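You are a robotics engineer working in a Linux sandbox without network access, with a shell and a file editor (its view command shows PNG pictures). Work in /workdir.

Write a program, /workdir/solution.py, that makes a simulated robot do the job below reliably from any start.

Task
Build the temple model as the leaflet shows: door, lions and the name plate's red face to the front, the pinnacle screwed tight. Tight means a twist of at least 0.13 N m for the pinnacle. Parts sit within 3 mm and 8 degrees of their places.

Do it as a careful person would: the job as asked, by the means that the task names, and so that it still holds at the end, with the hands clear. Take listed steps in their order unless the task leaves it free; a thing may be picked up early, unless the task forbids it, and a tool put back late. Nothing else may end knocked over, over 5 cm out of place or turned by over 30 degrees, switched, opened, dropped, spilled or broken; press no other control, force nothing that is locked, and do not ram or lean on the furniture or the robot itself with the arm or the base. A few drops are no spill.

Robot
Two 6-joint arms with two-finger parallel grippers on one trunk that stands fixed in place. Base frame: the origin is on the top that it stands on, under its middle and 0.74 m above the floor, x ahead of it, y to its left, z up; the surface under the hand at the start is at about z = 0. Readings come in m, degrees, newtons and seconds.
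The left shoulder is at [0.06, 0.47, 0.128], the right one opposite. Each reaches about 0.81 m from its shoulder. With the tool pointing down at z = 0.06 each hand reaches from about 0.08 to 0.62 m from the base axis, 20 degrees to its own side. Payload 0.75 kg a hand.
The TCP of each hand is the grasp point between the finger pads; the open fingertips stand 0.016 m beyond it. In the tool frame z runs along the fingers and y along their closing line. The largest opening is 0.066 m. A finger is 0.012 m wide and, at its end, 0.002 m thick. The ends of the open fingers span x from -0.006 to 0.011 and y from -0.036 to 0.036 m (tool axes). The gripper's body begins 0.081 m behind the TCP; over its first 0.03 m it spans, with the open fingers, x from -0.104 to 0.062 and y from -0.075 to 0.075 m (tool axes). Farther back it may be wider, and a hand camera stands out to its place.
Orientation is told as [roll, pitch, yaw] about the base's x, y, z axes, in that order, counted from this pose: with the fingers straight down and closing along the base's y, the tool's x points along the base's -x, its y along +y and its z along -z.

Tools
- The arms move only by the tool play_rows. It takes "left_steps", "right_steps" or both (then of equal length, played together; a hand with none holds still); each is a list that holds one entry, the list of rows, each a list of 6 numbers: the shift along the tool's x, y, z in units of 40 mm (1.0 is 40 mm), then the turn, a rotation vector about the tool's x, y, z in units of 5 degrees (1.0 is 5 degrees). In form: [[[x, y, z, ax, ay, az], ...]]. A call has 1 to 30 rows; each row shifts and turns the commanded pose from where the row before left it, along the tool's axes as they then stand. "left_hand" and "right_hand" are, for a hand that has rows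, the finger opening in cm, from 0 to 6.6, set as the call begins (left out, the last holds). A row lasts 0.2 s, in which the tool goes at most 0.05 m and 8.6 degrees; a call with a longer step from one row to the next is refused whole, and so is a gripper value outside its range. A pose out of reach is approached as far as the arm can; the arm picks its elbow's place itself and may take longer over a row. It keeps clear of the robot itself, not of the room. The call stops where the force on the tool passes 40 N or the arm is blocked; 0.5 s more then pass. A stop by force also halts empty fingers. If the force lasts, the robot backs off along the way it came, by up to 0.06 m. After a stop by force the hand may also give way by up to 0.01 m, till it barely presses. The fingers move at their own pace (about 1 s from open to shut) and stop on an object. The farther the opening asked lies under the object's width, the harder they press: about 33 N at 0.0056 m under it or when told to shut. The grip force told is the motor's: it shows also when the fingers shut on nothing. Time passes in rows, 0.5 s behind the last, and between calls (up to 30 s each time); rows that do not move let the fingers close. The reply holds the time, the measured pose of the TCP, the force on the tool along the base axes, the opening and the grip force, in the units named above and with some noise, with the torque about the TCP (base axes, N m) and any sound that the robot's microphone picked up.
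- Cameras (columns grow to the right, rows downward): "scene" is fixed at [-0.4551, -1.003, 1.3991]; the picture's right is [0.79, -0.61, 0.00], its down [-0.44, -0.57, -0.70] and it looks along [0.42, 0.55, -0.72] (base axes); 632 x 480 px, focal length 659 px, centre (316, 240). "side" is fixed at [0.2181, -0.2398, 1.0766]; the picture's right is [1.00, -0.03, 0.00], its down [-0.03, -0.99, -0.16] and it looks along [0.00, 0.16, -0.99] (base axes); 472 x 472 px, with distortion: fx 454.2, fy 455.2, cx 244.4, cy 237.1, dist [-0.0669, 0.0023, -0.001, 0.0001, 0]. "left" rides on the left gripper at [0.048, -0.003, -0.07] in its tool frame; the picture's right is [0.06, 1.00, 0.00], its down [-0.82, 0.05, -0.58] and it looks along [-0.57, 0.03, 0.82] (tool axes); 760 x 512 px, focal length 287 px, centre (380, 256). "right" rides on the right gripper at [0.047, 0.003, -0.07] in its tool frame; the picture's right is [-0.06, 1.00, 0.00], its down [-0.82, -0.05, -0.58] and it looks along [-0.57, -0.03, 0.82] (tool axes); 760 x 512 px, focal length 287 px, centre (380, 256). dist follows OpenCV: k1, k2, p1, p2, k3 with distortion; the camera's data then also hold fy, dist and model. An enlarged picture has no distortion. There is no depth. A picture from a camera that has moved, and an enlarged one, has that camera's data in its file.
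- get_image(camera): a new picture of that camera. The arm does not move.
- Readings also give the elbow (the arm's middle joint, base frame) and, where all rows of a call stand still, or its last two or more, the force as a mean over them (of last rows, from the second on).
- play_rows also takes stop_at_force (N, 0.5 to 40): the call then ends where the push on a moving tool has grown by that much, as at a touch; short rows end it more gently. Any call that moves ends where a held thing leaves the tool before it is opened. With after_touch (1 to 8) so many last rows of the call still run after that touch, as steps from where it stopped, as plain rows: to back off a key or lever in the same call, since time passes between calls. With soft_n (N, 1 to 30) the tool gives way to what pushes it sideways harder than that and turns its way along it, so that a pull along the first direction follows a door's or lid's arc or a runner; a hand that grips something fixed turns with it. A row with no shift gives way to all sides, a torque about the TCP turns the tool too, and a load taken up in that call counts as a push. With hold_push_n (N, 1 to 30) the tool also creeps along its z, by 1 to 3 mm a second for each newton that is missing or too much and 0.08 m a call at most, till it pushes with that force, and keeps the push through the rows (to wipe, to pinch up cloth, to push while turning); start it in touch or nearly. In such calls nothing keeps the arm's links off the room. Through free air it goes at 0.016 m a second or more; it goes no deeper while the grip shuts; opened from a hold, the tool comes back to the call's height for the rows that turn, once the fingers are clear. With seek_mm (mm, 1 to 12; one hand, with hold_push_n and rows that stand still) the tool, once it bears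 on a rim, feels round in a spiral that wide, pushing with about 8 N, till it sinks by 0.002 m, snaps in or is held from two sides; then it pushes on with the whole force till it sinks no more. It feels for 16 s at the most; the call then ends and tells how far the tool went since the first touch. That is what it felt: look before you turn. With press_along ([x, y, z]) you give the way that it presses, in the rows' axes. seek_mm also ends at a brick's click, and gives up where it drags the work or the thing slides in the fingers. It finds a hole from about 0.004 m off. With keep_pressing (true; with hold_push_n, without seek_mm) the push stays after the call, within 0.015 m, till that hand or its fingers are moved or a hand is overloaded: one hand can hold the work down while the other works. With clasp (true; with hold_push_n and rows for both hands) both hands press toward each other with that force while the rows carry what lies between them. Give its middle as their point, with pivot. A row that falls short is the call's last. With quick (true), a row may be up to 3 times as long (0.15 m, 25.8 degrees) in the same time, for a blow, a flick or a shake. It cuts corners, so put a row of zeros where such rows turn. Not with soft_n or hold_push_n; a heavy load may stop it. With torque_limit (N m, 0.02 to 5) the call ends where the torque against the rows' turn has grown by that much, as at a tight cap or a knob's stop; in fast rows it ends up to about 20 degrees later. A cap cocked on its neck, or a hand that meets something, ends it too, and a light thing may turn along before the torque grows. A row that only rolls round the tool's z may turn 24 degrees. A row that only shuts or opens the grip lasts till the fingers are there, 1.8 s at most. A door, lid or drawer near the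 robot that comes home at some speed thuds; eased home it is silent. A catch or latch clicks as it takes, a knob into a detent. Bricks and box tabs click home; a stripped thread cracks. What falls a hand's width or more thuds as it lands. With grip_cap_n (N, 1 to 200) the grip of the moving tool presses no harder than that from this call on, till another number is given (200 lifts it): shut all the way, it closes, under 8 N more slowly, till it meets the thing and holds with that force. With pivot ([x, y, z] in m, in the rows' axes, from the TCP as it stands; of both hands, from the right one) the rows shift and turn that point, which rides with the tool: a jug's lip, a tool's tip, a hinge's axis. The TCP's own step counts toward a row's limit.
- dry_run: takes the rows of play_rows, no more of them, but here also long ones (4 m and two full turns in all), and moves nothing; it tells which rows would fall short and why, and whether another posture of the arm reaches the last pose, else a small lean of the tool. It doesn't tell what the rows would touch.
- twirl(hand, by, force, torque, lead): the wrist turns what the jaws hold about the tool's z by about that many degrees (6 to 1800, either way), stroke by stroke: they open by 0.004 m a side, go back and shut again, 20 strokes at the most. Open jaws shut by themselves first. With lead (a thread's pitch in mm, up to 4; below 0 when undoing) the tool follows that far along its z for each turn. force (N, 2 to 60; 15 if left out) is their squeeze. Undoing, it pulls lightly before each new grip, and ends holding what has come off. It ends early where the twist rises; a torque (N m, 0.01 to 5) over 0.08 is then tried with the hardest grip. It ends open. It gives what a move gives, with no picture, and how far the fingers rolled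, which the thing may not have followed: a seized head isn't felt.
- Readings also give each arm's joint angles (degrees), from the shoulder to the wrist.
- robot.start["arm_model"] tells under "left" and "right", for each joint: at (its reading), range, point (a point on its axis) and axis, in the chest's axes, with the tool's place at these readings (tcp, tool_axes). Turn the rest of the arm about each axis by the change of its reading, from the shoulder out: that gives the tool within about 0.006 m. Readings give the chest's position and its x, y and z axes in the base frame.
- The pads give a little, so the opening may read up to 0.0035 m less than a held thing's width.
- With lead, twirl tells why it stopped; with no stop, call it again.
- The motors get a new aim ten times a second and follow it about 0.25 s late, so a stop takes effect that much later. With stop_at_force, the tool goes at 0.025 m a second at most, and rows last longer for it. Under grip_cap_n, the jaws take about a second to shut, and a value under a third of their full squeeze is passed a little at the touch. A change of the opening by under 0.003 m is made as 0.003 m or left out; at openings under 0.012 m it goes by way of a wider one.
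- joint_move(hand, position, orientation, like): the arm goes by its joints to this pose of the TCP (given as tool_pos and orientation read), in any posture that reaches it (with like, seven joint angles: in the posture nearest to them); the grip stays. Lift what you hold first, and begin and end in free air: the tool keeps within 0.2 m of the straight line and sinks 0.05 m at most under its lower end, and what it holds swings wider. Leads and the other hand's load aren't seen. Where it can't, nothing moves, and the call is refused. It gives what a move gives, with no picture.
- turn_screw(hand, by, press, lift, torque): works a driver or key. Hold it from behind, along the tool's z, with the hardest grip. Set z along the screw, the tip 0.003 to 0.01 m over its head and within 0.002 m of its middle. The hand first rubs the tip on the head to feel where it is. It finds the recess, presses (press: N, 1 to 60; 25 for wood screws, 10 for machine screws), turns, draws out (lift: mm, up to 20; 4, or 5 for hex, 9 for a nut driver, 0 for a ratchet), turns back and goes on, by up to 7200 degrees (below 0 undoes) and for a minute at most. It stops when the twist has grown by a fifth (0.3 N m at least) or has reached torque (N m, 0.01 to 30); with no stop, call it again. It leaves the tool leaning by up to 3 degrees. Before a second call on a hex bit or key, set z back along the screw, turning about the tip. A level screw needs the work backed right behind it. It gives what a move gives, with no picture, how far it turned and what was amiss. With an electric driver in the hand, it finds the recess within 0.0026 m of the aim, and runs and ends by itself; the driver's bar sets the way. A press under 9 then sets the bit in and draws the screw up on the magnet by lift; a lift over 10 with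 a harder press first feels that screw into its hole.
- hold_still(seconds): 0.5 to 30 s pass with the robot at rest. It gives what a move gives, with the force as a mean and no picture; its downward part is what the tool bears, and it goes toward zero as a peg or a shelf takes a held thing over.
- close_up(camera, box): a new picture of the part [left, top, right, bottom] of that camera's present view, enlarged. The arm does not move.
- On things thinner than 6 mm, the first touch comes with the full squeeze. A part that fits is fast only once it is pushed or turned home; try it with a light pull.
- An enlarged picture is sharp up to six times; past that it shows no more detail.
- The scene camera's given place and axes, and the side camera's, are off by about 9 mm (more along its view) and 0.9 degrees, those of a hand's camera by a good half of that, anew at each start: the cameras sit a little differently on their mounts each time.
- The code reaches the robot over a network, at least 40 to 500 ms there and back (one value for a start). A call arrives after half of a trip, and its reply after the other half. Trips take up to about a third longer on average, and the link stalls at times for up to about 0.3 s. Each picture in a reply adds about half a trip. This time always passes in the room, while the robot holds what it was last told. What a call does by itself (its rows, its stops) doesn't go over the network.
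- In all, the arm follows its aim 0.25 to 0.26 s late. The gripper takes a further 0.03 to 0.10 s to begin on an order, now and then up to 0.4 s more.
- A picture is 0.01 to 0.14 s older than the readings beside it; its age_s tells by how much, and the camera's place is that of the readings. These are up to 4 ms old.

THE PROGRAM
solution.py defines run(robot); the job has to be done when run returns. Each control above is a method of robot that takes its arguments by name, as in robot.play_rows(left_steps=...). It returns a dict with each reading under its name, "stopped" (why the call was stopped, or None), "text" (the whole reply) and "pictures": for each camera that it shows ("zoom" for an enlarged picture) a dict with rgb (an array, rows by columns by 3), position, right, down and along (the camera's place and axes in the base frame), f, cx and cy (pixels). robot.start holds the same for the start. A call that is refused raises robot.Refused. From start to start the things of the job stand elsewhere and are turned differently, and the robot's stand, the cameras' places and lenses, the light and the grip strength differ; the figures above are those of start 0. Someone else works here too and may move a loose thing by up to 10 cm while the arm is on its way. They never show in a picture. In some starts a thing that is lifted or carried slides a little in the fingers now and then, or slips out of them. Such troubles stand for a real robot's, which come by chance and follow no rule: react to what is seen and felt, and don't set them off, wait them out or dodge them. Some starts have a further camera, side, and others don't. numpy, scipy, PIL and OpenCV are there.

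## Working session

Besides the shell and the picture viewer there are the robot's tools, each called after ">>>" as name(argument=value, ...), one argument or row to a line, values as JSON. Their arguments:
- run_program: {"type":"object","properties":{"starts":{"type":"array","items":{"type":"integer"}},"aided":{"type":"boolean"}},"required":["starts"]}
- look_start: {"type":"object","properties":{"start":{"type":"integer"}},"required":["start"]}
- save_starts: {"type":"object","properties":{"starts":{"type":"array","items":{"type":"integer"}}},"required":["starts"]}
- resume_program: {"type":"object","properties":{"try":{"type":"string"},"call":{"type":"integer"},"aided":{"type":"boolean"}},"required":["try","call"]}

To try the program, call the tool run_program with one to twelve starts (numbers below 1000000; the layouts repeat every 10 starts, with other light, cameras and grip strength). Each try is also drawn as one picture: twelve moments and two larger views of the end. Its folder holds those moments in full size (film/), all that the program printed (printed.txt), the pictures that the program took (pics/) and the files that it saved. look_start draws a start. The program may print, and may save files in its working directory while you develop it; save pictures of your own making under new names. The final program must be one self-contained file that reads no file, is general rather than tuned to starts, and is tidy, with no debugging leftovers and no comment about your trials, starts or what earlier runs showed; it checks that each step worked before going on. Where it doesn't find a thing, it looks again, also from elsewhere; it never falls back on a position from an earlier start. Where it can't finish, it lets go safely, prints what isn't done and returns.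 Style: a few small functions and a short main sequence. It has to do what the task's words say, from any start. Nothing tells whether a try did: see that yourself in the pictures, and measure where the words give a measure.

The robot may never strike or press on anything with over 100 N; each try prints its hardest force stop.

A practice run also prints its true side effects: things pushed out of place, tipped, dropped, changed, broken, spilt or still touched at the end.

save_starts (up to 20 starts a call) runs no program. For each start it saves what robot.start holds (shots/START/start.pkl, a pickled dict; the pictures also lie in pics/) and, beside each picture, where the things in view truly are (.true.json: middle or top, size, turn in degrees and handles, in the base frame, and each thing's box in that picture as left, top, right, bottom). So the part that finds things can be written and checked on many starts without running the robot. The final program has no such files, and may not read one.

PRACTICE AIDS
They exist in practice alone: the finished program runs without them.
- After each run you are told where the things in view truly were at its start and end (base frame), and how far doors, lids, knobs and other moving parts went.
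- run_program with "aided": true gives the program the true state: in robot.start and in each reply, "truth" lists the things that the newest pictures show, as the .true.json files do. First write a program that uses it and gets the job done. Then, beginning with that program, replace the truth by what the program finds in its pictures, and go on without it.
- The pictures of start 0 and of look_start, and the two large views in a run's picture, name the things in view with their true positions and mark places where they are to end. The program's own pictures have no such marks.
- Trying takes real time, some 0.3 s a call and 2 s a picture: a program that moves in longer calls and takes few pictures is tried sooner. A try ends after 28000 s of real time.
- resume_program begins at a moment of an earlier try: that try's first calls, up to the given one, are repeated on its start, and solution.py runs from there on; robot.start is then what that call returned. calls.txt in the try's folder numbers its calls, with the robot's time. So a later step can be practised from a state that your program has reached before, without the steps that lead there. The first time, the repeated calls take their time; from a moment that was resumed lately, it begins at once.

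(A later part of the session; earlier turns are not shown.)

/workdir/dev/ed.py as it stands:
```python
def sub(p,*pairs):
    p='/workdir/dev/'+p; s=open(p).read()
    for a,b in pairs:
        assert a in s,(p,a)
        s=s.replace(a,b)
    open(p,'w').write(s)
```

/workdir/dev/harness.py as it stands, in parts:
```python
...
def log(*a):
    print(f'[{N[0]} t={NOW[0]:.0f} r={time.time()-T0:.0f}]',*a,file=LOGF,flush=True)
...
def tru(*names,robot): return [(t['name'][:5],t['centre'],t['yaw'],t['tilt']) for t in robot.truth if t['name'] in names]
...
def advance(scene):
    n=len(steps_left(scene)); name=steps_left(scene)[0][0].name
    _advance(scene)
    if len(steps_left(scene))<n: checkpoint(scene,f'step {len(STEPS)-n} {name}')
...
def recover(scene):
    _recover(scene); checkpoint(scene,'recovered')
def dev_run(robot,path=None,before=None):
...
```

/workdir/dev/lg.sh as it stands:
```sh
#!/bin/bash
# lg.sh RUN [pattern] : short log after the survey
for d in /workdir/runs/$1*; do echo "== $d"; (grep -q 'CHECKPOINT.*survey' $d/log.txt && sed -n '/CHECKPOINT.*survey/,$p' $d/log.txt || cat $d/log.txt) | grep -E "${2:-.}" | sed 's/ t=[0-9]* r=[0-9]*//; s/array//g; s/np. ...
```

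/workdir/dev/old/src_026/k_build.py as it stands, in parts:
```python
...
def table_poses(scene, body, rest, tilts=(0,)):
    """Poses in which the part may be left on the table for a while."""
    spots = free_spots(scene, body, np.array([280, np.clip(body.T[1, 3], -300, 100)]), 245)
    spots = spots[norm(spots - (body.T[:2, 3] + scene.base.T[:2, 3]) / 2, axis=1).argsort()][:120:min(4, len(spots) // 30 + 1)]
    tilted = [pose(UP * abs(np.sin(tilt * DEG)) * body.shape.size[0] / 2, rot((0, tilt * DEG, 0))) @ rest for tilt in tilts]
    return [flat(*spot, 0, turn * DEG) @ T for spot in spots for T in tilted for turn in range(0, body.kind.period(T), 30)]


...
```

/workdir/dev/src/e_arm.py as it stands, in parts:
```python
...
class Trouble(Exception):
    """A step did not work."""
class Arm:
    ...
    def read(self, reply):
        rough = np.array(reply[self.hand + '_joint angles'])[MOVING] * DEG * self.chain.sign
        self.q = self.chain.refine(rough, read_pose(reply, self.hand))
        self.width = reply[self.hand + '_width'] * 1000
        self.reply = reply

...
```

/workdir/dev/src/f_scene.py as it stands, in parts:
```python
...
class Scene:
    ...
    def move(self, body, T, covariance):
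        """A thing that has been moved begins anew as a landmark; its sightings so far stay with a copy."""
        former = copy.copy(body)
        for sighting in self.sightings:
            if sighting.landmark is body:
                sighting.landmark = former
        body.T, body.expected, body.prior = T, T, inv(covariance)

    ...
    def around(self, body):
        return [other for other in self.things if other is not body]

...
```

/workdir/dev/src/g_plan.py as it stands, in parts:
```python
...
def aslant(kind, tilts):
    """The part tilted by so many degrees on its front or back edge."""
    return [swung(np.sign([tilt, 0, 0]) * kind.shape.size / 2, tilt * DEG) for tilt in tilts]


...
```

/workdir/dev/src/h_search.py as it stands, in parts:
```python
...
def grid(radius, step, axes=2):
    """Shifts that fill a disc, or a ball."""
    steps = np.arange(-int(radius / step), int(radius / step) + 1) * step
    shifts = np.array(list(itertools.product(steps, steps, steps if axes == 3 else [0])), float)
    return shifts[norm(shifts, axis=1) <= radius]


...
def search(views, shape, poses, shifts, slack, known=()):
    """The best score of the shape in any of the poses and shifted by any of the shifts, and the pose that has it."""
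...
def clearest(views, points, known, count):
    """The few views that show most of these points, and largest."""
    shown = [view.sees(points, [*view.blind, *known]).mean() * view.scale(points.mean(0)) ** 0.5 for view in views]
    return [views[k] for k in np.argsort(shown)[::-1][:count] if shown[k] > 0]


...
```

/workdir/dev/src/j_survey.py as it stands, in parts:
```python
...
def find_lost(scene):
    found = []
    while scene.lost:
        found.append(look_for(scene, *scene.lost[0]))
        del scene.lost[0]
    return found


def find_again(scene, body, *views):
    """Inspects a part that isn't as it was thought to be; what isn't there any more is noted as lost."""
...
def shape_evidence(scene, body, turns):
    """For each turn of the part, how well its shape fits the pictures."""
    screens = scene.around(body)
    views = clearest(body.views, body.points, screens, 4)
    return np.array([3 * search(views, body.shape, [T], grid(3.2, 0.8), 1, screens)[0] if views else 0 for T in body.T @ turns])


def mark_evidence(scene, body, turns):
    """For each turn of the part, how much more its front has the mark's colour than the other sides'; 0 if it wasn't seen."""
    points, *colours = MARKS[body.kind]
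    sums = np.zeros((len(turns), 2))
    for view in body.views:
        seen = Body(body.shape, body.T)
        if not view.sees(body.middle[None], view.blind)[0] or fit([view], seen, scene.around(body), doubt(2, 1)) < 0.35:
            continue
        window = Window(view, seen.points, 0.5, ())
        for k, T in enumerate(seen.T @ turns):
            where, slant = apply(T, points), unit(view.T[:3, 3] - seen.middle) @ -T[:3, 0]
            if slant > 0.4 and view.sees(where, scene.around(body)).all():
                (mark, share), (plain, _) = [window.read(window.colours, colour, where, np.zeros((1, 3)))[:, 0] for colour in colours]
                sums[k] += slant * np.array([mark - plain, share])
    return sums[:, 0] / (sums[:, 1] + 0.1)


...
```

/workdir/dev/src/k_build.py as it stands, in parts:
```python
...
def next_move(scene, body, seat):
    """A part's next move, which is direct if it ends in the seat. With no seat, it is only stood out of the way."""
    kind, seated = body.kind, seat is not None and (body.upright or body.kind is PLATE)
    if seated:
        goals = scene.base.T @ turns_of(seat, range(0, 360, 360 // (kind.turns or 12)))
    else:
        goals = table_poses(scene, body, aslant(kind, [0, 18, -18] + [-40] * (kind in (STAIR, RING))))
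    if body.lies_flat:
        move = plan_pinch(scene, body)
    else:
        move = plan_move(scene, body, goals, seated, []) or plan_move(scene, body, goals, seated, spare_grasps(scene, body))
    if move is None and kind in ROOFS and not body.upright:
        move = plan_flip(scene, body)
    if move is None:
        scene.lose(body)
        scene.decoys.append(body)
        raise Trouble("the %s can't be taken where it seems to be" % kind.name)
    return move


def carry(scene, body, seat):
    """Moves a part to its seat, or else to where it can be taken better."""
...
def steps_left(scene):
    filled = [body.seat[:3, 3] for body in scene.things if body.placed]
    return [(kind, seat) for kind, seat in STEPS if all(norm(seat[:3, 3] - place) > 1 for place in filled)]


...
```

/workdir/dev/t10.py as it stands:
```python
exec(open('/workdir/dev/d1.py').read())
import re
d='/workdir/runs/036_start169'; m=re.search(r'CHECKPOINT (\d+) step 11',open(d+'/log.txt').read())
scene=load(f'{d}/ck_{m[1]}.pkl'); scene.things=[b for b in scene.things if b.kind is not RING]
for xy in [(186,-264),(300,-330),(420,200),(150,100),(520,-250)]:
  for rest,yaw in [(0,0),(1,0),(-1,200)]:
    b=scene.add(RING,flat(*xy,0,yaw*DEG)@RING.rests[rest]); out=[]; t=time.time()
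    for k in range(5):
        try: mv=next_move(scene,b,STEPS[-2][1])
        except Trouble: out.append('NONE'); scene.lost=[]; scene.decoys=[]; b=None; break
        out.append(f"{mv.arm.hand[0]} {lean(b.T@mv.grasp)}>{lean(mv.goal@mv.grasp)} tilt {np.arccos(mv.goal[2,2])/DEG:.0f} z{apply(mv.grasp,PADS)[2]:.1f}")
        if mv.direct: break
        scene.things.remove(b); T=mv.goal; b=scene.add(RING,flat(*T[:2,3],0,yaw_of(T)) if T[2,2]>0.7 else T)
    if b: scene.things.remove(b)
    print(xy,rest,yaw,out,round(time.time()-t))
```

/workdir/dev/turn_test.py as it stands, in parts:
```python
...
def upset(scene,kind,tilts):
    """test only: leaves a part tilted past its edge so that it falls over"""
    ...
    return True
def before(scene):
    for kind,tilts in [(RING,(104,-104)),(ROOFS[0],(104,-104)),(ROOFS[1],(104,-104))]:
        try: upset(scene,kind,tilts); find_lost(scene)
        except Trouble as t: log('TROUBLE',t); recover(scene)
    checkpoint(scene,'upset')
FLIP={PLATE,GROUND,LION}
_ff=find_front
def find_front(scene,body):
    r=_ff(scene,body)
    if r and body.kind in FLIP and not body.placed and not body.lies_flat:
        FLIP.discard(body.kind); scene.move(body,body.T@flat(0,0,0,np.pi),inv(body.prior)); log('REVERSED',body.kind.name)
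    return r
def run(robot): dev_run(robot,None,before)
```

```bash
cd /workdir/dev; export OMP_NUM_THREADS=1 OPENBLAS_NUM_THREADS=1; python - <<'E'
from ed import sub
sub('src/k_build.py',("""    else:
        goals = table_poses(scene, body, aslant(kind, [0, 18""","""    elif kind is RING and body.T[2, 2] < -0.5:
        goals = table_poses(scene, body, aslant(kind, [90]))
    else:
        goals = table_poses(scene, body, aslant(kind, [0, 18"""))
E
sed -i 's/\[(0,0),(1,0),(-1,200)\]/[(1,0)]/' t10.py; python t10.py
```

```text
(186, -264) 1 0 ['r 45>45 tilt 90 z-1.0', 'r 38>34 tilt 18 z8.9', 'r 10>10 tilt 0 z7.4'] 3
(300, -330) 1 0 ['r 45>45 tilt 90 z-1.0', 'r 38>34 tilt 18 z8.9', 'r 10>10 tilt 0 z7.4'] 3
(420, 200) 1 0 ['l 45>45 tilt 180 z-1.0', 'l 45>45 tilt 90 z-1.0', 'l 0>0 tilt 90 z6.5', 'l 38>34 tilt 18 z8.9', 'l 35>35 tilt 0 z8.8'] 22
(150, 100) 1 0 ['l 45>45 tilt 90 z-1.0', 'l 0>0 tilt 90 z6.5', 'l 38>34 tilt 18 z8.9', 'r 10>10 tilt 0 z7.4'] 7
(520, -250) 1 0 ['r 45>45 tilt 180 z-1.0', 'r 45>45 tilt 90 z-1.0', 'r 17>17 tilt 90 z7.9', 'r 38>34 tilt 18 z8.9', 'r 10>10 tilt 0 z7.4'] 10
```

>>> run_program(
  starts=[209,211,213,214],
  aided=true,
)

```text
start 209: the program ran to its end; ended at 1919 s after 1112 calls; force stops 0; side effects: none; picture: runs/041_start209/film.png
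truly, at the start (base frame, m): stair middle [0.279, 0.114, 0.025], turned -77.0 degrees; guardian lion middle [0.278, 0.171, 0.025], turned -51.0 degrees; guardian lion middle [0.164, 0.234, 0.025], turned -110.0 degrees; little stupa middle [0.396, 0.166, 0.025], turned -45.0 degrees; little stupa middle [0.49, 0.079, 0.025], turned -26.0 degrees; name plate middle [0.505, 0.168, 0.02], turned -100.0 degrees; ground storey middle [0.404, 0.236, 0.041], turned 159.0 degrees; large roof middle [0.272, -0.257, 0.015], turned -96.0 degrees; middle storey middle [0.126, 0.039, 0.03], turned 100.0 degrees; middle roof middle [0.432, -0.282, 0.013], turned -126.0 degrees; top storey middle [0.144, 0.157, 0.032], turned -144.0 degrees; small roof middle [0.342, -0.422, 0.013], turned -31.0 degrees; lotus ring middle [0.125, -0.336, 0.004], turned -61.0 degrees; pinnacle middle [0.232, -0.382, 0.008], turned -152.0 degrees; temple base middle [0.328, -0.05, 0.033], turned -90.0 degrees; slotted block middle [0.505, 0.168, 0.007], turned -100.0 degrees
truly, at the end (base frame, m): stair middle [0.299, -0.051, 0.037], turned -90.0 degrees; guardian lion middle [0.264, -0.012, 0.037], turned -90.0 degrees; guardian lion middle [0.264, -0.09, 0.037], turned -90.0 degrees; little stupa middle [0.264, 0.033, 0.037], turned 180.0 degrees; little stupa middle [0.265, -0.134, 0.037], turned -90.0 degrees; name plate middle [0.228, -0.051, 0.024], turned -90.0 degrees; ground storey middle [0.365, -0.05, 0.095], turned -92.0 degrees; large roof middle [0.366, -0.05, 0.111], turned 178.0 degrees; middle storey middle [0.365, -0.05, 0.155], turned -89.0 degrees; middle roof middle [0.365, -0.051, 0.16], turned -179.0 degrees; top storey middle [0.366, -0.05, 0.205], turned 95.0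 degrees; small roof middle [0.365, -0.05, 0.207], turned 0.0 degrees; lotus ring middle [0.365, -0.05, 0.224], turned 133.0 degrees; pinnacle middle [0.366, -0.05, 0.248], turned -138.0 degrees; timber offcut middle [0.66, 0.53, 0.018], turned -55.0 degrees; hand bell middle [0.66, -0.62, 0.068], turned -125.0 degrees
the name plate faces the wrong way
the ground storey is not where it was

start 211: the program ran to its end; ended at 2009 s after 1124 calls; force stops 0; side effects: none; picture: runs/041_start211/film.png
truly, at the start (base frame, m): stair middle [0.326, 0.087, 0.025], turned -86.0 degrees; guardian lion middle [0.151, 0.063, 0.025], turned -149.0 degrees; guardian lion middle [0.256, 0.079, 0.025], turned -114.0 degrees; little stupa middle [0.479, 0.178, 0.025], turned -60.0 degrees; little stupa middle [0.491, 0.004, 0.025], turned -11.0 degrees; name plate middle [0.396, 0.136, 0.02], turned -107.0 degrees; ground storey middle [0.144, -0.125, 0.041], turned -5.0 degrees; large roof middle [0.254, -0.353, 0.015], turned 176.0 degrees; middle storey middle [0.403, 0.26, 0.03], turned 112.0 degrees; middle roof middle [0.391, -0.355, 0.013], turned -88.0 degrees; top storey middle [0.413, 0.048, 0.032], turned -62.0 degrees; small roof middle [0.553, -0.526, 0.013], turned 123.0 degrees; lotus ring middle [0.354, -0.47, 0.004], turned 103.0 degrees; pinnacle middle [0.303, -0.506, 0.009], turned 116.0 degrees; slotted block middle [0.396, 0.136, 0.007], turned -107.0 degrees; temple base middle [0.328, -0.15, 0.033], turned -90.0 degrees
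truly, at the end (base frame, m): stair middle [0.299, -0.15, 0.037], turned -90.0 degrees; guardian lion middle [0.265, -0.189, 0.037], turned -90.0 degrees; guardian lion middle [0.265, -0.111, 0.037], turned -90.0 degrees; little stupa middle [0.264, -0.233, 0.037], turned 0.0 degrees; little stupa middle [0.265, -0.068, 0.037], turned -90.0 degrees; name plate middle [0.228, -0.15, 0.024], turned -90.0 degrees; ground storey middle [0.365, -0.15, 0.095], turned -93.0 degrees; large roof middle [0.365, -0.151, 0.111], turned 177.0 degrees; middle storey middle [0.365, -0.151, 0.155], turned 90.0 degrees; middle roof middle [0.365, -0.15, 0.16], turned -91.0 degrees; top storey middle [0.365, -0.151, 0.205], turned 1.0 degrees; small roof middle [0.365, -0.151, 0.207], turned 89.0 degrees; lotus ring middle [0.365, -0.151, 0.224], turned 108.0 degrees; pinnacle middle [0.365, -0.151, 0.248], turned -34.0 degrees; timber offcut middle [0.66, 0.43, 0.018], turned -55.0 degrees
the ground storey faces the wrong way
the ground storey slipped out of the fingers
the large roof slipped out of the fingers
the pinnacle slipped out of the fingers

start 213: the program ran to its end; ended at 1868 s after 881 calls; force stops 0; side effects: none; picture: runs/041_start213/film.png
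truly, at the start (base frame, m): stair middle [0.126, -0.061, 0.025], turned -69.0 degrees; guardian lion middle [0.142, 0.003, 0.025], turned 26.0 degrees; guardian lion middle [0.221, 0.185, 0.025], turned 166.0 degrees; little stupa middle [0.534, 0.113, 0.025], turned -129.0 degrees; little stupa middle [0.504, 0.243, 0.025], turned -139.0 degrees; name plate middle [0.596, -0.007, 0.02], turned -77.0 degrees; ground storey middle [0.337, 0.035, 0.041], turned -95.0 degrees; large roof middle [0.28, -0.368, 0.015], turned -88.0 degrees; middle storey middle [0.237, 0.099, 0.03], turned -99.0 degrees; middle roof middle [0.442, -0.349, 0.013], turned -150.0 degrees; top storey middle [0.404, 0.085, 0.032], turned 112.0 degrees; small roof middle [0.462, -0.542, 0.013], turned -161.0 degrees; lotus ring middle [0.198, -0.461, 0.004], turned 92.0 degrees; pinnacle middle [0.126, -0.342, 0.02], turned -92.0 degrees; temple base middle [0.328, -0.15, 0.033], turned -90.0 degrees; leaflet middle [0.64, -0.285, 0.133], turned -92.0 degrees
truly, at the end (base frame, m): stair middle [0.299, -0.149, 0.037], turned -90.0 degrees; guardian lion middle [0.265, -0.11, 0.037], turned 90.0 degrees; guardian lion middle [0.264, -0.188, 0.037], turned -90.0 degrees; little stupa middle [0.264, -0.067, 0.037], turned 180.0 degrees; little stupa middle [0.265, -0.232, 0.037], turned -90.0 degrees; name plate middle [0.228, -0.149, 0.024], turned -90.0 degrees; ground storey middle [0.365, -0.15, 0.095], turned -93.0 degrees; large roof middle [0.366, -0.15, 0.111], turned -93.0 degrees; middle storey middle [0.365, -0.15, 0.155], turned 91.0 degrees; middle roof middle [0.366, -0.149, 0.16], turned 180.0 degrees; top storey middle [0.365, -0.15, 0.205], turned 93.0 degrees; small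 roof middle [0.365, -0.15, 0.207], turned 180.0 degrees; lotus ring middle [0.365, -0.149, 0.224], turned -129.0 degrees; pinnacle middle [0.365, -0.15, 0.248], turned 48.0 degrees; timber offcut middle [0.66, 0.43, 0.018], turned -55.0 degrees
the ground storey faces the wrong way
the pinnacle is not where it was

start 214: the program ran to its end; ended at 1861 s after 972 calls; force stops 0; side effects: none; picture: runs/041_start214/film.png
truly, at the start (base frame, m): stair middle [0.148, -0.046, 0.025], turned -118.0 degrees; guardian lion middle [0.353, 0.061, 0.025], turned -36.0 degrees; guardian lion middle [0.28, 0.138, 0.025], turned -110.0 degrees; little stupa middle [0.138, -0.169, 0.025], turned -134.0 degrees; little stupa middle [0.328, 0.177, 0.025], turned -75.0 degrees; name plate middle [0.524, 0.032, 0.02], turned -119.0 degrees; ground storey middle [0.407, 0.217, 0.041], turned -39.0 degrees; large roof middle [0.234, -0.364, 0.015], turned -96.0 degrees; middle storey middle [0.519, 0.141, 0.03], turned 123.0 degrees; middle roof middle [0.351, -0.599, 0.013], turned -96.0 degrees; top storey middle [0.232, 0.076, 0.032], turned -94.0 degrees; small roof middle [0.389, -0.358, 0.013], turned -15.0 degrees; lotus ring middle [0.465, -0.509, 0.004], turned -70.0 degrees; pinnacle middle [0.188, -0.509, 0.02], turned -123.0 degrees; timber offcut middle [0.66, 0.43, 0.018], turned -55.0 degrees; leaflet middle [0.608, -0.242, 0.133], turned -84.0 degrees
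truly, at the end (base frame, m): stair middle [0.299, -0.15, 0.037], turned -90.0 degrees; guardian lion middle [0.264, -0.111, 0.037], turned 90.0 degrees; guardian lion middle [0.264, -0.189, 0.037], turned -90.0 degrees; little stupa middle [0.264, -0.066, 0.037], turned -90.0 degrees; little stupa middle [0.264, -0.233, 0.037], turned 0.0 degrees; name plate middle [0.228, -0.151, 0.024], turned -90.0 degrees; ground storey middle [0.365, -0.15, 0.095], turned -92.0 degrees; large roof middle [0.365, -0.15, 0.111], turned 88.0 degrees; middle storey middle [0.365, -0.15, 0.155], turned 92.0 degrees; middle roof middle [0.365, -0.15, 0.16], turned 0.0 degrees; top storey middle [0.365, -0.15, 0.205], turned -86.0 degrees; small roof middle [0.365, -0.15, 0.207], turned -90.0 degrees; lotus ring middle [0.365, -0.151, 0.224], turned -81.0 degrees; pinnacle middle [0.365, -0.15, 0.248], turned 180.0 degrees; timber offcut middle [0.66, 0.43, 0.018], turned -55.0 degrees
```

```bash
cd /workdir/dev; ./lg.sh 041 "REVERSED|front|UPSET|dome|TROUBLE|SEAT (lion|name|ground)|PLAN (lion|name|ground|lotus|large|middle roof)" 128 | sed 's/lean //; s/rock.*\] //' | cut -c1-110
```

```text
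== /workdir/runs/041_start209
[103] NO UPSET lotus ring
[120] UPSET large roof [ 109. -141. 65.] 103.82190325461603
[143] NO UPSET middle roof
[165] front lion [2.92 2.67 2.54 2.44]
[168] front lion [3. 2.61 2.61 2.47]
[168] REVERSED lion
[168] PLAN lion [273. 174. 0.] left 0 (0, ([261., -9., 11.])) True
[177] front lion [2.93 2.45 2.72 2.2 ]
[180] front lion [3.04 2.52 2.88 2.37]
[183] front lion [3.12 2.54 2.95 2.53]
[188] front lion [3.12 2.47 2.81 2.55]
[188] PLAN lion [273. 174. 0.] left 5 (5, ([261., -9., 11.])) True
[210] SEAT lion True []
[210] front lion [0. 0. 0. 0.]
[213] front lion [0. 0. 0. 0.]
[216] front lion [0. 0. 0. 0.]
[221] front lion [0. 0. 0. 0.]
[224] front lion [0. 0. 0. 0.]
[227] front lion [0. 0. 0. 0.]
[232] front lion [3.02 2.54 2.62 2.52]
[232] PLAN lion [159. 235. 0.] left 10 (10, ([262., -87., 11.])) True
[255] SEAT lion True []
[255] front lion [0. 0. 0. 0.]
[258] front lion [0. 0. 0. 0.]
[261] front lion [0. 0. 0. 0.]
[266] front lion [0. 0. 0. 0.]
[269] front lion [0. 0. 0. 0.]
[272] front lion [0. 0. 0. 0.]
[327] front plate [-0.18 0. ]
[330] front plate [0.37 0. ]
[330] REVERSED plate
[330] PLAN plate [502. 173. 5.] left 0 (0, ([225., -48., 9.])) True
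[385] SEAT plate True []
[385] front plate [-0.64 0. ]
[385] front plate [ 0. -0.64]
[385] PLAN plate [225. -48. 9.] left 0 (0, ([225., -48., 9.])) True
[450] SEAT plate False []
[450] front plate [0.69 0. ]
[450] PLAN plate [224. -49. 8.] left 4 (0, ([226., -48., 9.])) True
[512] SEAT plate True []
[512] front plate [ 0.58 -0.16]
[512] front ground storey [0. 0. 0.71 0. ]
[512] REVERSED ground storey
[512] PLAN ground storey [399. 240. -0.] left 17 (17, ([363., -46., 53.])) True
[555] front ground storey [ 0.37 -0.47 -0.44 0. ]
[555] PLAN ground storey [345. 170. 0.] left 17 (17, ([363., -46., 53.])) True
[586] SEAT ground storey True []
[586] front ground storey [0. 0. 0. 0.]
[589] front ground storey [0.66 0. 0. 0. ]
[589] PLAN large roof [ 125. -146. 29.] right 78 (58, ([ 110., -142., 43.])) False
[606] PLAN large roof [ 110. -142. 0.] right 0 (0, ([363., -46., 95.])) True
[620] PLAN large roof [ 65. -108. 0.] right 17 (17, ([363., -46., 95.])) True
[677] PLAN middle roof [ 432. -278. 0.] right 10 (10, ([363., -46., 145.])) True
[763] PLAN lotus ring [ 125. -336. 0.] right 17 (17, ([363., -46., 218.])) True
== /workdir/runs/041_start211
[104] NO UPSET lotus ring
[118] TROUBLE the large roof slipped out of the fingers
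[145] NO UPSET middle roof
[169] front lion [3.06 2.58 2.73 2.7 ]
[169] REVERSED lion
[169] PLAN lion [252. 79. 0.] right 5 (5, ([ 259., -112., 11.])) True
[178] front lion [3.08 2.28 2.39 2.29]
[178] PLAN lion [252. 79. 0.] right 5 (5, ([ 259., -112., 11.])) True
[202] SEAT lion True [('guard', [0.151, 0.063, 0.025], -149.0, 0), ('guard', [0.265, -0.111, 0.037], -90.0, 0)
[202] front lion [0. 0. 0. 0.]
[205] front lion [0. 0. 0. 0.]
[208] front lion [0. 0. 0. 0.]
[213] front lion [0. 0. 0. 0.]
[216] front lion [0. 0. 0. 0.]
[219] front lion [0. 0. 0. 0.]
[224] front lion [3.24 2.8 2.73 2.68]
[224] PLAN lion [147. 62. 0.] right 0 (0, ([ 259., -189., 11.])) True
[255] SEAT lion True [('guard', [0.265, -0.188, 0.037], -90.0, 0), ('guard', [0.265, -0.111, 0.037], -90.0, 0)
[255] front lion [0. 0. 0. 0.]
[258] front lion [0. 0. 0. 0.]
[261] front lion [0. 0. 0. 0.]
[266] front lion [0. 0. 0. 0.]
[271] front lion [0. 0. 0. 0.]
[274] front lion [0. 0. 0. 0.]
[347] front plate [0. 0.]
[352] front plate [0.67 0. ]
[352] REVERSED plate
[352] PLAN plate [391. 134. 5.] left 25 (25, ([ 222., -150., 9.])) True
[406] SEAT plate False [('name ', [0.229, -0.154, 0.029], 90.0, 7)]
[406] front plate [ 0. -0.54]
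[406] PLAN plate [ 224. -156. 13.] right 7 (0, ([ 222., -150., 9.])) True
[453] SEAT plate True [('name ', [0.228, -0.15, 0.024], -90.0, 0)]
[453] front plate [ 0.67 -0.61]
[453] front ground storey [ 0.58 -0.66 -0.52 0. ]
[453] REVERSED ground storey
[453] PLAN ground storey [ 139. -126. 0.] right 0 (0, ([ 360., -150., 53.])) True
[476] SEAT ground storey True [('groun', [0.365, -0.15, 0.095], 90.0, 0)]
[476] front ground storey [0. 0. 0. 0.]
[479] front ground storey [ 0. -0.41 0. 0. ]
[482] front ground storey [-0.39 -0.41 0. 0. ]
[487] front ground storey [-0.39 -0.41 0. -0.39]
[487] front ground storey [ 0. -0.4 -0.39 -0.4 ]
[487] PLAN ground storey [ 360. -151. 53.] right 0 (0, ([ 360., -150., 53.])) True
[537] SEAT lion True [('guard', [0.265, -0.189, 0.037], -90.0, 0), ('guard', [0.265, -0.111, 0.037], -90.0, 0)
[540] SEAT lion True [('guard', [0.265, -0.189, 0.037], -90.0, 0), ('guard', [0.265, -0.111, 0.037], -90.0, 0)
[550] SEAT plate True [('name ', [0.228, -0.15, 0.024], -90.0, 0)]
[550] front ground storey [ 0. 0.68 -0.38 0. ]
[550] PLAN ground storey [ 360. -152. 61.] right 10 (5, ([ 360., -150., 53.])) True
[573] SEAT ground storey True [('groun', [0.365, -0.151, 0.095], -90.0, 0)]
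[573] front ground storey [0. 0. 0. 0.]
[576] front ground storey [ 0. -0.42 0. 0. ]
[579] front ground storey [ 0. -0.37 -0.48 0. ]
[584] front ground storey [ 0. -0.37 -0.48 -0.38]
[584] PLAN large roof [ 246. -332. 28.] right 78 (58, ([ 113., -245., 43.])) False
[624] PLAN large roof [ 107. -244. 0.] right 0 (0, ([ 360., -150., 95.])) True
[702] PLAN middle roof [ 385. -356. 0.] right 0 (0, ([ 360., -150., 145.])) True
[783] PLAN lotus ring [ 349. -471. 0.] right 0 (0, ([ 360., -150., 218.])) True
== /workdir/runs/041_start213
[104] NO UPSET lotus ring
[104] NO UPSET large roof
[104] NO UPSET middle roof
[136] front lion [2.97 2.56 2.55 2.53]
[136] REVERSED lion
[136] PLAN lion [138. 3. 0.] right 5 (5, ([ 260., -111., 11.])) True
[156] SEAT lion True [('guard', [0.264, -0.11, 0.037], 90.0, 0), ('guard', [0.221, 0.185, 0.025], 166.0, 0)]
[156] front lion [0. 0. 0. 0.]
[159] front lion [0. 0. 0. 0.]
[162] front lion [0. 0. 0. 0.]
[167] front lion [0. 0. 0. 0.]
[170] front lion [0. 0. 0. 0.]
[173] front lion [0. 0. 0. 0.]
[178] front lion [3.22 2.55 2.71 2.66]
[178] PLAN lion [216. 185. 0.] left 0 (0, ([245., 5., 0.])) False
[195] front lion [0 0 0 0]
[198] front lion [2.86 2.12 2.65 2.28]
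[201] front lion [3.14 2.37 2.97 2.47]
[206] front lion [3.29 2.46 2.93 2.55]
[206] PLAN lion [246. 5. 0.] right 0 (0, ([ 259., -189., 11.])) True
[228] SEAT lion True [('guard', [0.264, -0.11, 0.037], 90.0, 0), ('guard', [0.264, -0.188, 0.037], -90.0, 0)]
[228] front lion [0. 0. 0. 0.]
[231] front lion [0. 0. 0. 0.]
[234] front lion [0. 0. 0. 0.]
[239] front lion [0. 0. 0. 0.]
[244] front lion [0. 0. 0. 0.]
[247] front lion [0. 0. 0. 0.]
[309] front plate [0.74 0. ]
[309] REVERSED plate
[309] PLAN plate [591. -6. 5.] left 44 (44, ([ 95., -101., 0.])) False
[326] front plate [0. 0.]
[329] front plate [-0.65 0. ]
[329] PLAN plate [ 96. -102. 0.] right 0 (0, ([ 223., -150., 9.])) True
[375] SEAT plate True [('name ', [0.228, -0.149, 0.024], -90.0, 0)]
[375] front plate [0.67 0. ]
[375] front ground storey [ 0. -0.46 0. 0. ]
[378] front ground storey [ 0. -0.46 -0.47 0. ]
[381] front ground storey [ 0.74 -0.46 -0.47 0. ]
[381] REVERSED ground storey
[381] PLAN ground storey [333. 34. -0.] right 5 (5, ([ 360., -150., 53.])) True
[411] SEAT ground storey True [('groun', [0.366, -0.15, 0.095], 90.0, 0)]
[411] front ground storey [0. 0. 0. 0.]
[414] front ground storey [ 0. -0.42 0. 0. ]
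[417] front ground storey [ 0. -0.42 0.77 0. ]
[417] front ground storey [ 0.76 0. 0. -0.42]
[417] PLAN ground storey [ 361. -150. 53.] right 0 (0, ([ 360., -150., 53.])) True
[437] SEAT ground storey True [('groun', [0.366, -0.15, 0.095], -90.0, 0)]
[437] front ground storey [0. 0. 0. 0.]
[440] front ground storey [0.78 0. 0. 0. ]
[440] PLAN large roof [ 275. -368. -0.] right 0 (0, ([ 360., -150., 95.])) True
[500] PLAN middle roof [ 437. -349. 0.] right 0 (0, ([ 360., -150., 145.])) True
[603] PLAN lotus ring [ 194. -461. 0.] right 35 (35, ([ 360., -150., 218.])) True
== /workdir/runs/041_start214
[104] NO UPSET lotus ring
[118] UPSET large roof [ 245. -351. 66.] 104.06909947358092
[153] UPSET middle roof [ 358. -496. 52.] 104.07293987102686
[206] front lion [3.32 2.8 2.83 2.74]
[206] REVERSED lion
[206] PLAN lion [355. 62. 0.] left 10 (10, ([ 266., -110., 11.])) True
[228] SEAT lion True []
[228] front lion [0. 0. 0. 0.]
[231] front lion [0. 0. 0. 0.]
[234] front lion [0. 0. 0. 0.]
[239] front lion [0. 0. 0. 0.]
[242] front lion [0. 0. 0. 0.]
[245] front lion [0. 0. 0. 0.]
[250] front lion [3.21 2.61 2.62 2.57]
[250] PLAN lion [281. 139. 0.] left 0 (0, ([305., 5., 0.])) False
[266] front lion [0 0 0 0]
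[269] front lion [2.82 2.01 2.53 2.17]
[272] front lion [3.2 2.27 2.85 2.54]
[272] PLAN lion [304. 4. 0.] right 0 (0, ([ 267., -189., 11.])) True
[296] SEAT lion True []
[296] front lion [0. 0. 0. 0.]
[299] front lion [0. 0. 0. 0.]
[302] front lion [0. 0. 0. 0.]
[308] front lion [0. 0. 0. 0.]
[314] front lion [0. 0. 0. 0.]
[317] front lion [0. 0. 0. 0.]
[386] front plate [0. 0.]
[390] front plate [0.66 0. ]
[390] REVERSED plate
[390] PLAN plate [526. 36. 5.] right 25 (25, ([305., 31., 0.])) False
[410] front plate [0. 0.]
[413] front plate [-0.71 0. ]
[413] PLAN plate [306. 31. 0.] right 0 (0, ([ 230., -150., 9.])) True
[476] SEAT plate True []
[476] front plate [0.71 0. ]
[476] front ground storey [0. 0. 0. 0.]
[481] front ground storey [-0.44 0. 0. -0.38]
[485] front ground storey [-0.44 0.78 0. -0.38]
[485] REVERSED ground storey
[485] PLAN ground storey [406. 219. -0.] left 0 (0, ([305., 35., 0.])) False
[501] front ground storey [0. 0. 0. 0.]
[504] front ground storey [-0.5 0. 0. 0. ]
[507] front ground storey [-0.53 -0.45 0. 0. ]
[512] front ground storey [-0.53 -0.45 0. -0.43]
[512] PLAN ground storey [305. 35. 0.] right 5 (5, ([ 367., -149., 53.])) True
[535] SEAT ground storey True []
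[535] front ground storey [0.44 0. 0. 0. ]
[535] PLAN large roof [ 247. -340. 28.] right 78 (58, ([ 113., -245., 43.])) False
[551] PLAN large roof [ 112. -245. 0.] right 0 (0, ([ 367., -149., 95.])) True
[625] PLAN middle roof [ 363. -493. 26.] right 78 (58, ([ 245., -351., 34.])) False
[641] PLAN middle roof [ 244. -351. 0.] right 0 (0, ([ 367., -149., 145.])) True
[729] PLAN lotus ring [ 470. -506. 0.] right 0 (0, ([ 367., -149., 218.])) True
```

```bash
cd /workdir/dev; export OMP_NUM_THREADS=1 OPENBLAS_NUM_THREADS=1; python - <<'E'
from ed import sub
sub('src/j_survey.py',("""    screens = scene.around(body)
    views = clearest(body.views, body.points, screens, 4)
    return np.array([3 * search(views, body.shape, [T], grid(3.2, 0.8), 1, screens)[0] if views else 0 for T in body.T @ turns])
""","""    views = clearest(body.views, body.points, scene.around(body), 4)
    return np.array([3 * search(views, body.shape, [T], grid(3.2, 0.8), 1)[0] if views else 0 for T in body.T @ turns])
"""),("if slant > 0.4 and view.sees","if slant > 0.48 and view.sees"))
s=open('turn_test.py').read()
s=s[:s.index('def before')]+'''def before(scene):
    for tilts in [(90,-90),(165,-165)]:
        try: upset(scene,RING,tilts); find_lost(scene)
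        except Trouble as t: log('TROUBLE',t); recover(scene)
    for _ in range(8):
        b=next(b for b in scene.things if b.kind is RING); log('RING',b.T[:3,2],b.middle,tru('lotus ring',robot=scene.arms[0].robot))
        if b.upright: break
        try: carry(scene,b,STEPS[-2][1])
        except Trouble as t: log('TROUBLE',t); recover(scene)
    b=find_again(scene,b); log('RING',b.T[:3,2],b.middle,tru('lotus ring',robot=scene.arms[0].robot))
    del STEPS[3:-1]
    while len(steps_left(scene))>1:
        try: advance(scene)
        except Trouble as t: log('TROUBLE',t); recover(scene)
    raise Trouble('test over')
FLIP=[1,2]
_ff=find_front
def find_front(scene,body):
    r=_ff(scene,body)
    if r and FLIP and not body.placed and body.T[2,3]<3:
        k=FLIP.pop(); scene.move(body,body.T@QUARTERS[k],inv(body.prior)); log('REVERSED',body.kind.name,k)
    return r
def run(robot): dev_run(robot,None,before)
'''
open('turn_test2.py','w').write(s)
E
cp turn_test2.py ../solution.py
```

```text
(no output)
```

>>> run_program(
  starts=[210,213,214,216],
  aided=true,
)

```text
start 210: the program ran to its end; ended at 365 s after 197 calls; force stops 0; side effects: none; picture: runs/042_start210/film.png
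truly, at the start (base frame, m): stair middle [0.176, 0.106, 0.025], turned -74.0 degrees; guardian lion middle [0.292, 0.137, 0.025], turned -24.0 degrees; guardian lion middle [0.174, 0.184, 0.025], turned -53.0 degrees; little stupa middle [0.524, 0.204, 0.025], turned -70.0 degrees; little stupa middle [0.075, 0.014, 0.025], turned 23.0 degrees; name plate middle [0.468, 0.092, 0.02], turned -97.0 degrees; ground storey middle [0.381, 0.11, 0.041], turned -17.0 degrees; large roof middle [0.182, -0.268, 0.015], turned -105.0 degrees; middle storey middle [0.304, 0.198, 0.03], turned -52.0 degrees; middle roof middle [0.403, -0.248, 0.013], turned -85.0 degrees; top storey middle [0.109, -0.064, 0.032], turned 96.0 degrees; small roof middle [0.365, -0.427, 0.013], turned 147.0 degrees; lotus ring middle [0.442, -0.16, 0.004], turned 136.0 degrees; pinnacle middle [0.264, -0.385, 0.02], turned -120.0 degrees; slotted block middle [0.468, 0.092, 0.007], turned -97.0 degrees; temple base middle [0.278, -0.05, 0.033], turned -90.0 degrees
truly, at the end (base frame, m): stair middle [0.249, -0.05, 0.037], turned -90.0 degrees; guardian lion middle [0.214, -0.011, 0.037], turned -90.0 degrees; guardian lion middle [0.214, -0.089, 0.037], turned -90.0 degrees; little stupa middle [0.524, 0.204, 0.025], turned -70.0 degrees; little stupa middle [0.075, 0.014, 0.025], turned 23.0 degrees; name plate middle [0.468, 0.092, 0.02], turned -97.0 degrees; ground storey middle [0.381, 0.11, 0.041], turned -17.0 degrees; large roof middle [0.182, -0.268, 0.015], turned -105.0 degrees; middle storey middle [0.304, 0.198, 0.03], turned -52.0 degrees; middle roof middle [0.403, -0.248, 0.013], turned -85.0 degrees; top storey middle [0.109, -0.064, 0.032], turned 96.0 degrees; small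 roof middle [0.365, -0.427, 0.013], turned 147.0 degrees; lotus ring middle [0.442, -0.16, 0.004], turned 136.0 degrees; pinnacle middle [0.264, -0.385, 0.02], turned -120.0 degrees; hand bell middle [0.61, -0.62, 0.068], turned -125.0 degrees; timber offcut middle [0.61, 0.53, 0.018], turned -55.0 degrees

start 213: the program ran to its end; ended at 539 s after 242 calls; force stops 0; side effects: none; picture: runs/042_start213/film.png
truly, at the start (base frame, m): stair middle [0.126, -0.061, 0.025], turned -69.0 degrees; guardian lion middle [0.142, 0.003, 0.025], turned 26.0 degrees; guardian lion middle [0.221, 0.185, 0.025], turned 166.0 degrees; little stupa middle [0.534, 0.113, 0.025], turned -129.0 degrees; little stupa middle [0.504, 0.243, 0.025], turned -139.0 degrees; name plate middle [0.596, -0.007, 0.02], turned -77.0 degrees; ground storey middle [0.337, 0.035, 0.041], turned -95.0 degrees; large roof middle [0.28, -0.368, 0.015], turned -88.0 degrees; middle storey middle [0.237, 0.099, 0.03], turned -99.0 degrees; middle roof middle [0.442, -0.349, 0.013], turned -150.0 degrees; top storey middle [0.404, 0.085, 0.032], turned 112.0 degrees; small roof middle [0.462, -0.542, 0.013], turned -161.0 degrees; lotus ring middle [0.198, -0.461, 0.004], turned 92.0 degrees; pinnacle middle [0.126, -0.342, 0.02], turned -92.0 degrees; temple base middle [0.328, -0.15, 0.033], turned -90.0 degrees; leaflet middle [0.64, -0.285, 0.133], turned -92.0 degrees
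truly, at the end (base frame, m): stair middle [0.299, -0.149, 0.037], turned -90.0 degrees; guardian lion middle [0.264, -0.111, 0.037], turned -90.0 degrees; guardian lion middle [0.264, -0.188, 0.037], turned -90.0 degrees; little stupa middle [0.534, 0.113, 0.025], turned -129.0 degrees; little stupa middle [0.504, 0.243, 0.025], turned -139.0 degrees; name plate middle [0.596, -0.007, 0.02], turned -77.0 degrees; ground storey middle [0.337, 0.035, 0.041], turned -95.0 degrees; large roof middle [0.28, -0.368, 0.015], turned -88.0 degrees; middle storey middle [0.237, 0.099, 0.03], turned -99.0 degrees; middle roof middle [0.442, -0.349, 0.013], turned -150.0 degrees; top storey middle [0.404, 0.085, 0.032], turned 112.0 degrees; small roof middle [0.462, -0.542, 0.013], turned -161.0 degrees; lotus ring middle [0.198, -0.461, 0.004], turned 92.0 degrees; pinnacle middle [0.126, -0.342, 0.02], turned -92.0 degrees; timber offcut middle [0.66, 0.43, 0.018], turned -55.0 degrees
the lion faces the wrong way

start 214: the program ran to its end; ended at 473 s after 239 calls; force stops 0; side effects: none; picture: runs/042_start214/film.png
truly, at the start (base frame, m): stair middle [0.148, -0.046, 0.025], turned -118.0 degrees; guardian lion middle [0.353, 0.061, 0.025], turned -36.0 degrees; guardian lion middle [0.28, 0.138, 0.025], turned -110.0 degrees; little stupa middle [0.138, -0.169, 0.025], turned -134.0 degrees; little stupa middle [0.328, 0.177, 0.025], turned -75.0 degrees; name plate middle [0.524, 0.032, 0.02], turned -119.0 degrees; ground storey middle [0.407, 0.217, 0.041], turned -39.0 degrees; large roof middle [0.234, -0.364, 0.015], turned -96.0 degrees; middle storey middle [0.519, 0.141, 0.03], turned 123.0 degrees; middle roof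 middle [0.351, -0.599, 0.013], turned -96.0 degrees; top storey middle [0.232, 0.076, 0.032], turned -94.0 degrees; small roof middle [0.389, -0.358, 0.013], turned -15.0 degrees; lotus ring middle [0.465, -0.509, 0.004], turned -70.0 degrees; pinnacle middle [0.188, -0.509, 0.02], turned -123.0 degrees; timber offcut middle [0.66, 0.43, 0.018], turned -55.0 degrees; leaflet middle [0.608, -0.242, 0.133], turned -84.0 degrees
truly, at the end (base frame, m): stair middle [0.299, -0.15, 0.037], turned -90.0 degrees; guardian lion middle [0.264, -0.11, 0.037], turned -90.0 degrees; guardian lion middle [0.264, -0.188, 0.037], turned -90.0 degrees; little stupa middle [0.138, -0.169, 0.025], turned -134.0 degrees; little stupa middle [0.328, 0.177, 0.025], turned -75.0 degrees; name plate middle [0.524, 0.032, 0.02], turned -119.0 degrees; ground storey middle [0.407, 0.217, 0.041], turned -39.0 degrees; large roof middle [0.234, -0.364, 0.015], turned -96.0 degrees; middle storey middle [0.519, 0.141, 0.03], turned 123.0 degrees; middle roof middle [0.351, -0.599, 0.013], turned -96.0 degrees; top storey middle [0.232, 0.076, 0.032], turned -94.0 degrees; small roof middle [0.389, -0.358, 0.013], turned -15.0 degrees; lotus ring middle [0.465, -0.509, 0.004], turned -70.0 degrees; pinnacle middle [0.188, -0.509, 0.02], turned -123.0 degrees; timber offcut middle [0.66, 0.43, 0.018], turned -55.0 degrees
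the lion faces the wrong way

start 216: the program ran to its end; ended at 631 s after 344 calls; force stops 0; side effects: none; picture: runs/042_start216/film.png
truly, at the start (base frame, m): stair middle [0.244, 0.015, 0.025], turned -89.0 degrees; guardian lion middle [0.361, 0.045, 0.025], turned -78.0 degrees; guardian lion middle [0.133, 0.073, 0.025], turned -130.0 degrees; little stupa middle [0.525, 0.209, 0.025], turned 100.0 degrees; little stupa middle [0.484, -0.052, 0.025], turned -101.0 degrees; name plate middle [0.526, 0.046, 0.02], turned -88.0 degrees; ground storey middle [0.497, 0.141, 0.041], turned -26.0 degrees; large roof middle [0.247, -0.372, 0.015], turned 92.0 degrees; middle storey middle [0.309, 0.207, 0.03], turned 164.0 degrees; middle roof middle [0.407, -0.398, 0.013], turned -153.0 degrees; top storey middle [0.162, -0.099, 0.032], turned -120.0 degrees; small roof middle [0.294, -0.572, 0.013], turned -6.0 degrees; lotus ring middle [0.45, -0.513, 0.004], turned 35.0 degrees; pinnacle middle [0.205, -0.485, 0.02], turned -124.0 degrees; temple base middle [0.329, -0.15, 0.033], turned -90.0 degrees; leaflet middle [0.645, -0.228, 0.133], turned -91.0 degrees
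truly, at the end (base frame, m): stair middle [0.244, 0.015, 0.025], turned -89.0 degrees; guardian lion middle [0.361, 0.045, 0.025], turned -78.0 degrees; guardian lion middle [0.133, 0.073, 0.025], turned -130.0 degrees; little stupa middle [0.525, 0.209, 0.025], turned 100.0 degrees; little stupa middle [0.484, -0.052, 0.025], turned -101.0 degrees; name plate middle [0.526, 0.046, 0.02], turned -88.0 degrees; ground storey middle [0.497, 0.141, 0.041], turned -26.0 degrees; large roof middle [0.247, -0.372, 0.015], turned 92.0 degrees; middle storey middle [0.309, 0.207, 0.03], turned 164.0 degrees; middle roof middle [0.407, -0.398, 0.013], turned -153.0 degrees; top storey middle [0.162, -0.099, 0.032], turned -120.0 degrees; small roof middle [0.294, -0.572, 0.013], turned -6.0 degrees; lotus ring middle [0.34, -0.482, 0.004], turned 0.0 degrees; pinnacle middle [0.205, -0.485, 0.02], turned -124.0 degrees
```

```bash
cd /workdir/dev; ./lg.sh 042 "REVERSED|front|UPSET|dome|TROUBLE|RING|SEAT (lion)|PLAN (lion|lotus)" 150 | sed 's/lean //; s/rock.*\] //; s/(.guard., //g' | cut -c1-130
```

```text
== /workdir/runs/042_start210
[104] NO UPSET lotus ring
[104] NO UPSET lotus ring
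[104] RING [0. 0. 1.] [ 442. -159. 4.03] [('lotus', [0.442, -0.16, 0.004], 136.0, 0)]
[112] dome 0.087 [ 0. -0.02 1. ]
[112] dome 0.048 [ 0. -0.02 1. ]
[112] RING [0. 0. 1.] [ 442.49 -159.3 4.03] [('lotus', [0.442, -0.16, 0.004], 136.0, 0)]
[135] front lion [3.18 2.85 2.81 2.77]
[135] REVERSED lion 2
[135] PLAN lion [293. 138. 0.] left 0 (0, ([214., -9., 11.])) True
[144] front lion [3.01 2.45 2.63 2.35]
[144] REVERSED lion 1
[144] PLAN lion [293. 138. 0.] left 0 (0, ([214., -9., 11.])) True
[153] front lion [3.01 2.19 2.58 2.4 ]
[153] PLAN lion [293. 138. 0.] left 0 (0, ([214., -9., 11.])) True
[174] SEAT lion True [[0.214, -0.011, 0.037], -90.0, 0), [0.174, 0.184, 0.025], -53.0, 0)]
[174] front lion [2.63 2.29 2.18 1.95]
[174] front lion [3.03 2.57 2.5 2.48]
[174] PLAN lion [174. 186. 0.] left 5 (5, ([214., -87., 11.])) True
[195] SEAT lion True [[0.214, -0.011, 0.037], -90.0, 0), [0.214, -0.089, 0.037], -90.0, 0)]
[195] front lion [2.73 2.2 2.01 2.16]
== /workdir/runs/042_start213
[104] NO UPSET lotus ring
[104] NO UPSET lotus ring
[104] RING [0. 0. 1.] [ 194.2 -460.8 4.03] [('lotus', [0.198, -0.461, 0.004], 92.0, 0)]
[112] dome 0.043 [ 0.01 -0. 1. ]
[112] dome 0.128 [ 0.01 -0. 1. ]
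[112] RING [0. 0. 1.] [ 193.94 -461.06 4.03] [('lotus', [0.198, -0.461, 0.004], 92.0, 0)]
[141] front lion [2.96 2.6 2.64 2.54]
[141] REVERSED lion 2
[141] PLAN lion [138. 4. 0.] right 5 (5, ([ 260., -111., 11.])) True
[174] SEAT lion True [[0.264, -0.111, 0.037], 90.0, 0), [0.221, 0.185, 0.025], 166.0, 0)]
[174] front lion [2.28 2.32 2.78 2.23]
[174] front lion [2.78 2.23 2.28 2.32]
[174] PLAN lion [ 260. -111. 11.] right 5 (5, ([ 260., -111., 11.])) True
[197] SEAT lion True [[0.264, -0.111, 0.037], -90.0, 0), [0.221, 0.185, 0.025], 166.0, 0)]
[197] front lion [2.72 2.16 2.09 2.21]
[197] front lion [3.26 2.63 2.74 2.62]
[197] REVERSED lion 1
[197] PLAN lion [216. 185. 0.] left 0 (0, ([245., 5., 0.])) False
[214] front lion [0 0 0 0]
[217] front lion [2.08 1.94 2.26 2.64]
[217] PLAN lion [245. 4. 0.] right 5 (5, ([ 259., -189., 11.])) True
[240] SEAT lion True [[0.264, -0.111, 0.037], -90.0, 0), [0.264, -0.188, 0.037], -90.0, 0)]
[240] front lion [2.93 2.54 2.44 2.4 ]
== /workdir/runs/042_start214
[104] NO UPSET lotus ring
[104] NO UPSET lotus ring
[104] RING [0. 0. 1.] [ 470. -506.2 4.03] [('lotus', [0.465, -0.509, 0.004], -70.0, 0)]
[110] dome 0.1 [0.02 0.01 1. ]
[110] dome 0.018 [0.02 0.01 1. ]
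[110] RING [0. 0. 1.] [ 469.58 -506.72 4.03] [('lotus', [0.465, -0.509, 0.004], -70.0, 0)]
[140] front lion [3.23 2.77 2.85 2.73]
[140] REVERSED lion 2
[140] PLAN lion [354. 63. 0.] left 10 (10, ([ 266., -110., 11.])) True
[165] SEAT lion True [[0.264, -0.112, 0.037], 90.0, 0), [0.28, 0.138, 0.025], -110.0, 0)]
[165] front lion [2.97 2.41 2.98 2.44]
[168] front lion [2.64 2.25 2.99 2.31]
[168] front lion [2.99 2.31 2.64 2.25]
[168] PLAN lion [ 266. -110. 11.] right 5 (5, ([ 265., -110., 11.])) True
[194] SEAT lion True [[0.264, -0.11, 0.037], -90.0, 0), [0.28, 0.138, 0.025], -110.0, 0)]
[194] front lion [2.62 2.25 2.23 2.22]
[194] front lion [3.17 2.56 2.61 2.59]
[194] REVERSED lion 1
[194] PLAN lion [280. 139. 0.] left 0 (0, ([305., 5., 0.])) False
[211] front lion [0 0 0 0]
[214] front lion [2.03 1.97 2.38 2.78]
[214] PLAN lion [306. 5. 0.] right 0 (0, ([ 266., -188., 11.])) True
[237] SEAT lion True [[0.264, -0.11, 0.037], -90.0, 0), [0.264, -0.188, 0.037], -90.0, 0)]
[237] front lion [2.71 2.14 2.12 2.18]
== /workdir/runs/042_start216
[118] UPSET lotus ring [ 369. -306. 16.] 90.17600010044825
[140] dome 0.134 [-1. 0. 0.01]
[140] dome 0.09 [-1. 0. 0.01]
[155] UPSET lotus ring [ 363. -305. 13.] 165.17099024832913
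[178] dome -0.004 [ 0.02 -0. 1. ]
[178] dome -0.122 [ 0.02 -0. 1. ]
[178] RING [-0.02 0. -1. ] [ 364.24 -303.44 3.09] []
[178] TROUBLE the lotus ring can't be taken where it seems to be
[204] dome -0.054 [0. 0. 1.]
[204] dome -0.105 [0. 0. 1.]
[204] RING [-0. -0. -1.] [ 364.06 -303.12 3.2 ] []
[204] PLAN lotus ring [ 364. -303. 7.] right 0 (0, ([ 335., -485., 8.])) False
[221] RING [ 0. 0. -1.] [ 335.88 -484.76 3.31] [('lotus', [0.341, -0.482, 0.004], 163.0, 180)]
[221] PLAN lotus ring [ 336. -485. 7.] right 0 (0, ([ 335., -485., 8.])) False
[236] RING [ 0. -0. -1.] [ 335.65 -485.06 2.99] [('lotus', [0.341, -0.483, 0.004], 164.0, 180)]
[236] TROUBLE the lotus ring can't be taken where it seems to be
[262] dome 0.114 [-0. -0. -1.]
[262] dome 0.097 [-0. -0. -1.]
[262] RING [-0. -0. -1.] [ 335.44 -484.79 3.19] [('lotus', [0.341, -0.483, 0.004], 164.0, 180)]
[262] PLAN lotus ring [ 335. -485. 7.] right 0 (0, ([ 335., -485., 8.])) False
[279] RING [-0. 0. -1.] [ 336.44 -485.17 3.14] []
[279] PLAN lotus ring [ 336. -485. 7.] right 0 (0, ([ 335., -485., 8.])) False
[294] RING [ 0. 0. -1.] [ 335.08 -484.56 2.96] [('lotus', [0.34, -0.482, 0.004], 0.0, 180)]
[294] TROUBLE the lotus ring can't be taken where it seems to be
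[320] dome -0.064 [-0. 0. 1.]
[320] dome -0.117 [-0. 0. 1.]
[320] RING [ 0. -0. -1.] [ 335.25 -484.34 2.89] [('lotus', [0.34, -0.482, 0.004], 0.0, 180)]
[320] TROUBLE the lotus ring can't be taken where it seems to be
[342] dome 0.061 [ 0.01 0. -1. ]
[342] dome 0.071 [ 0.01 0. -1. ]
 b=find_again(scene,b); log('RING',b.T[:3,2],b.middle,tru('lotus ring',robot=scene.arms[0].robot))
```

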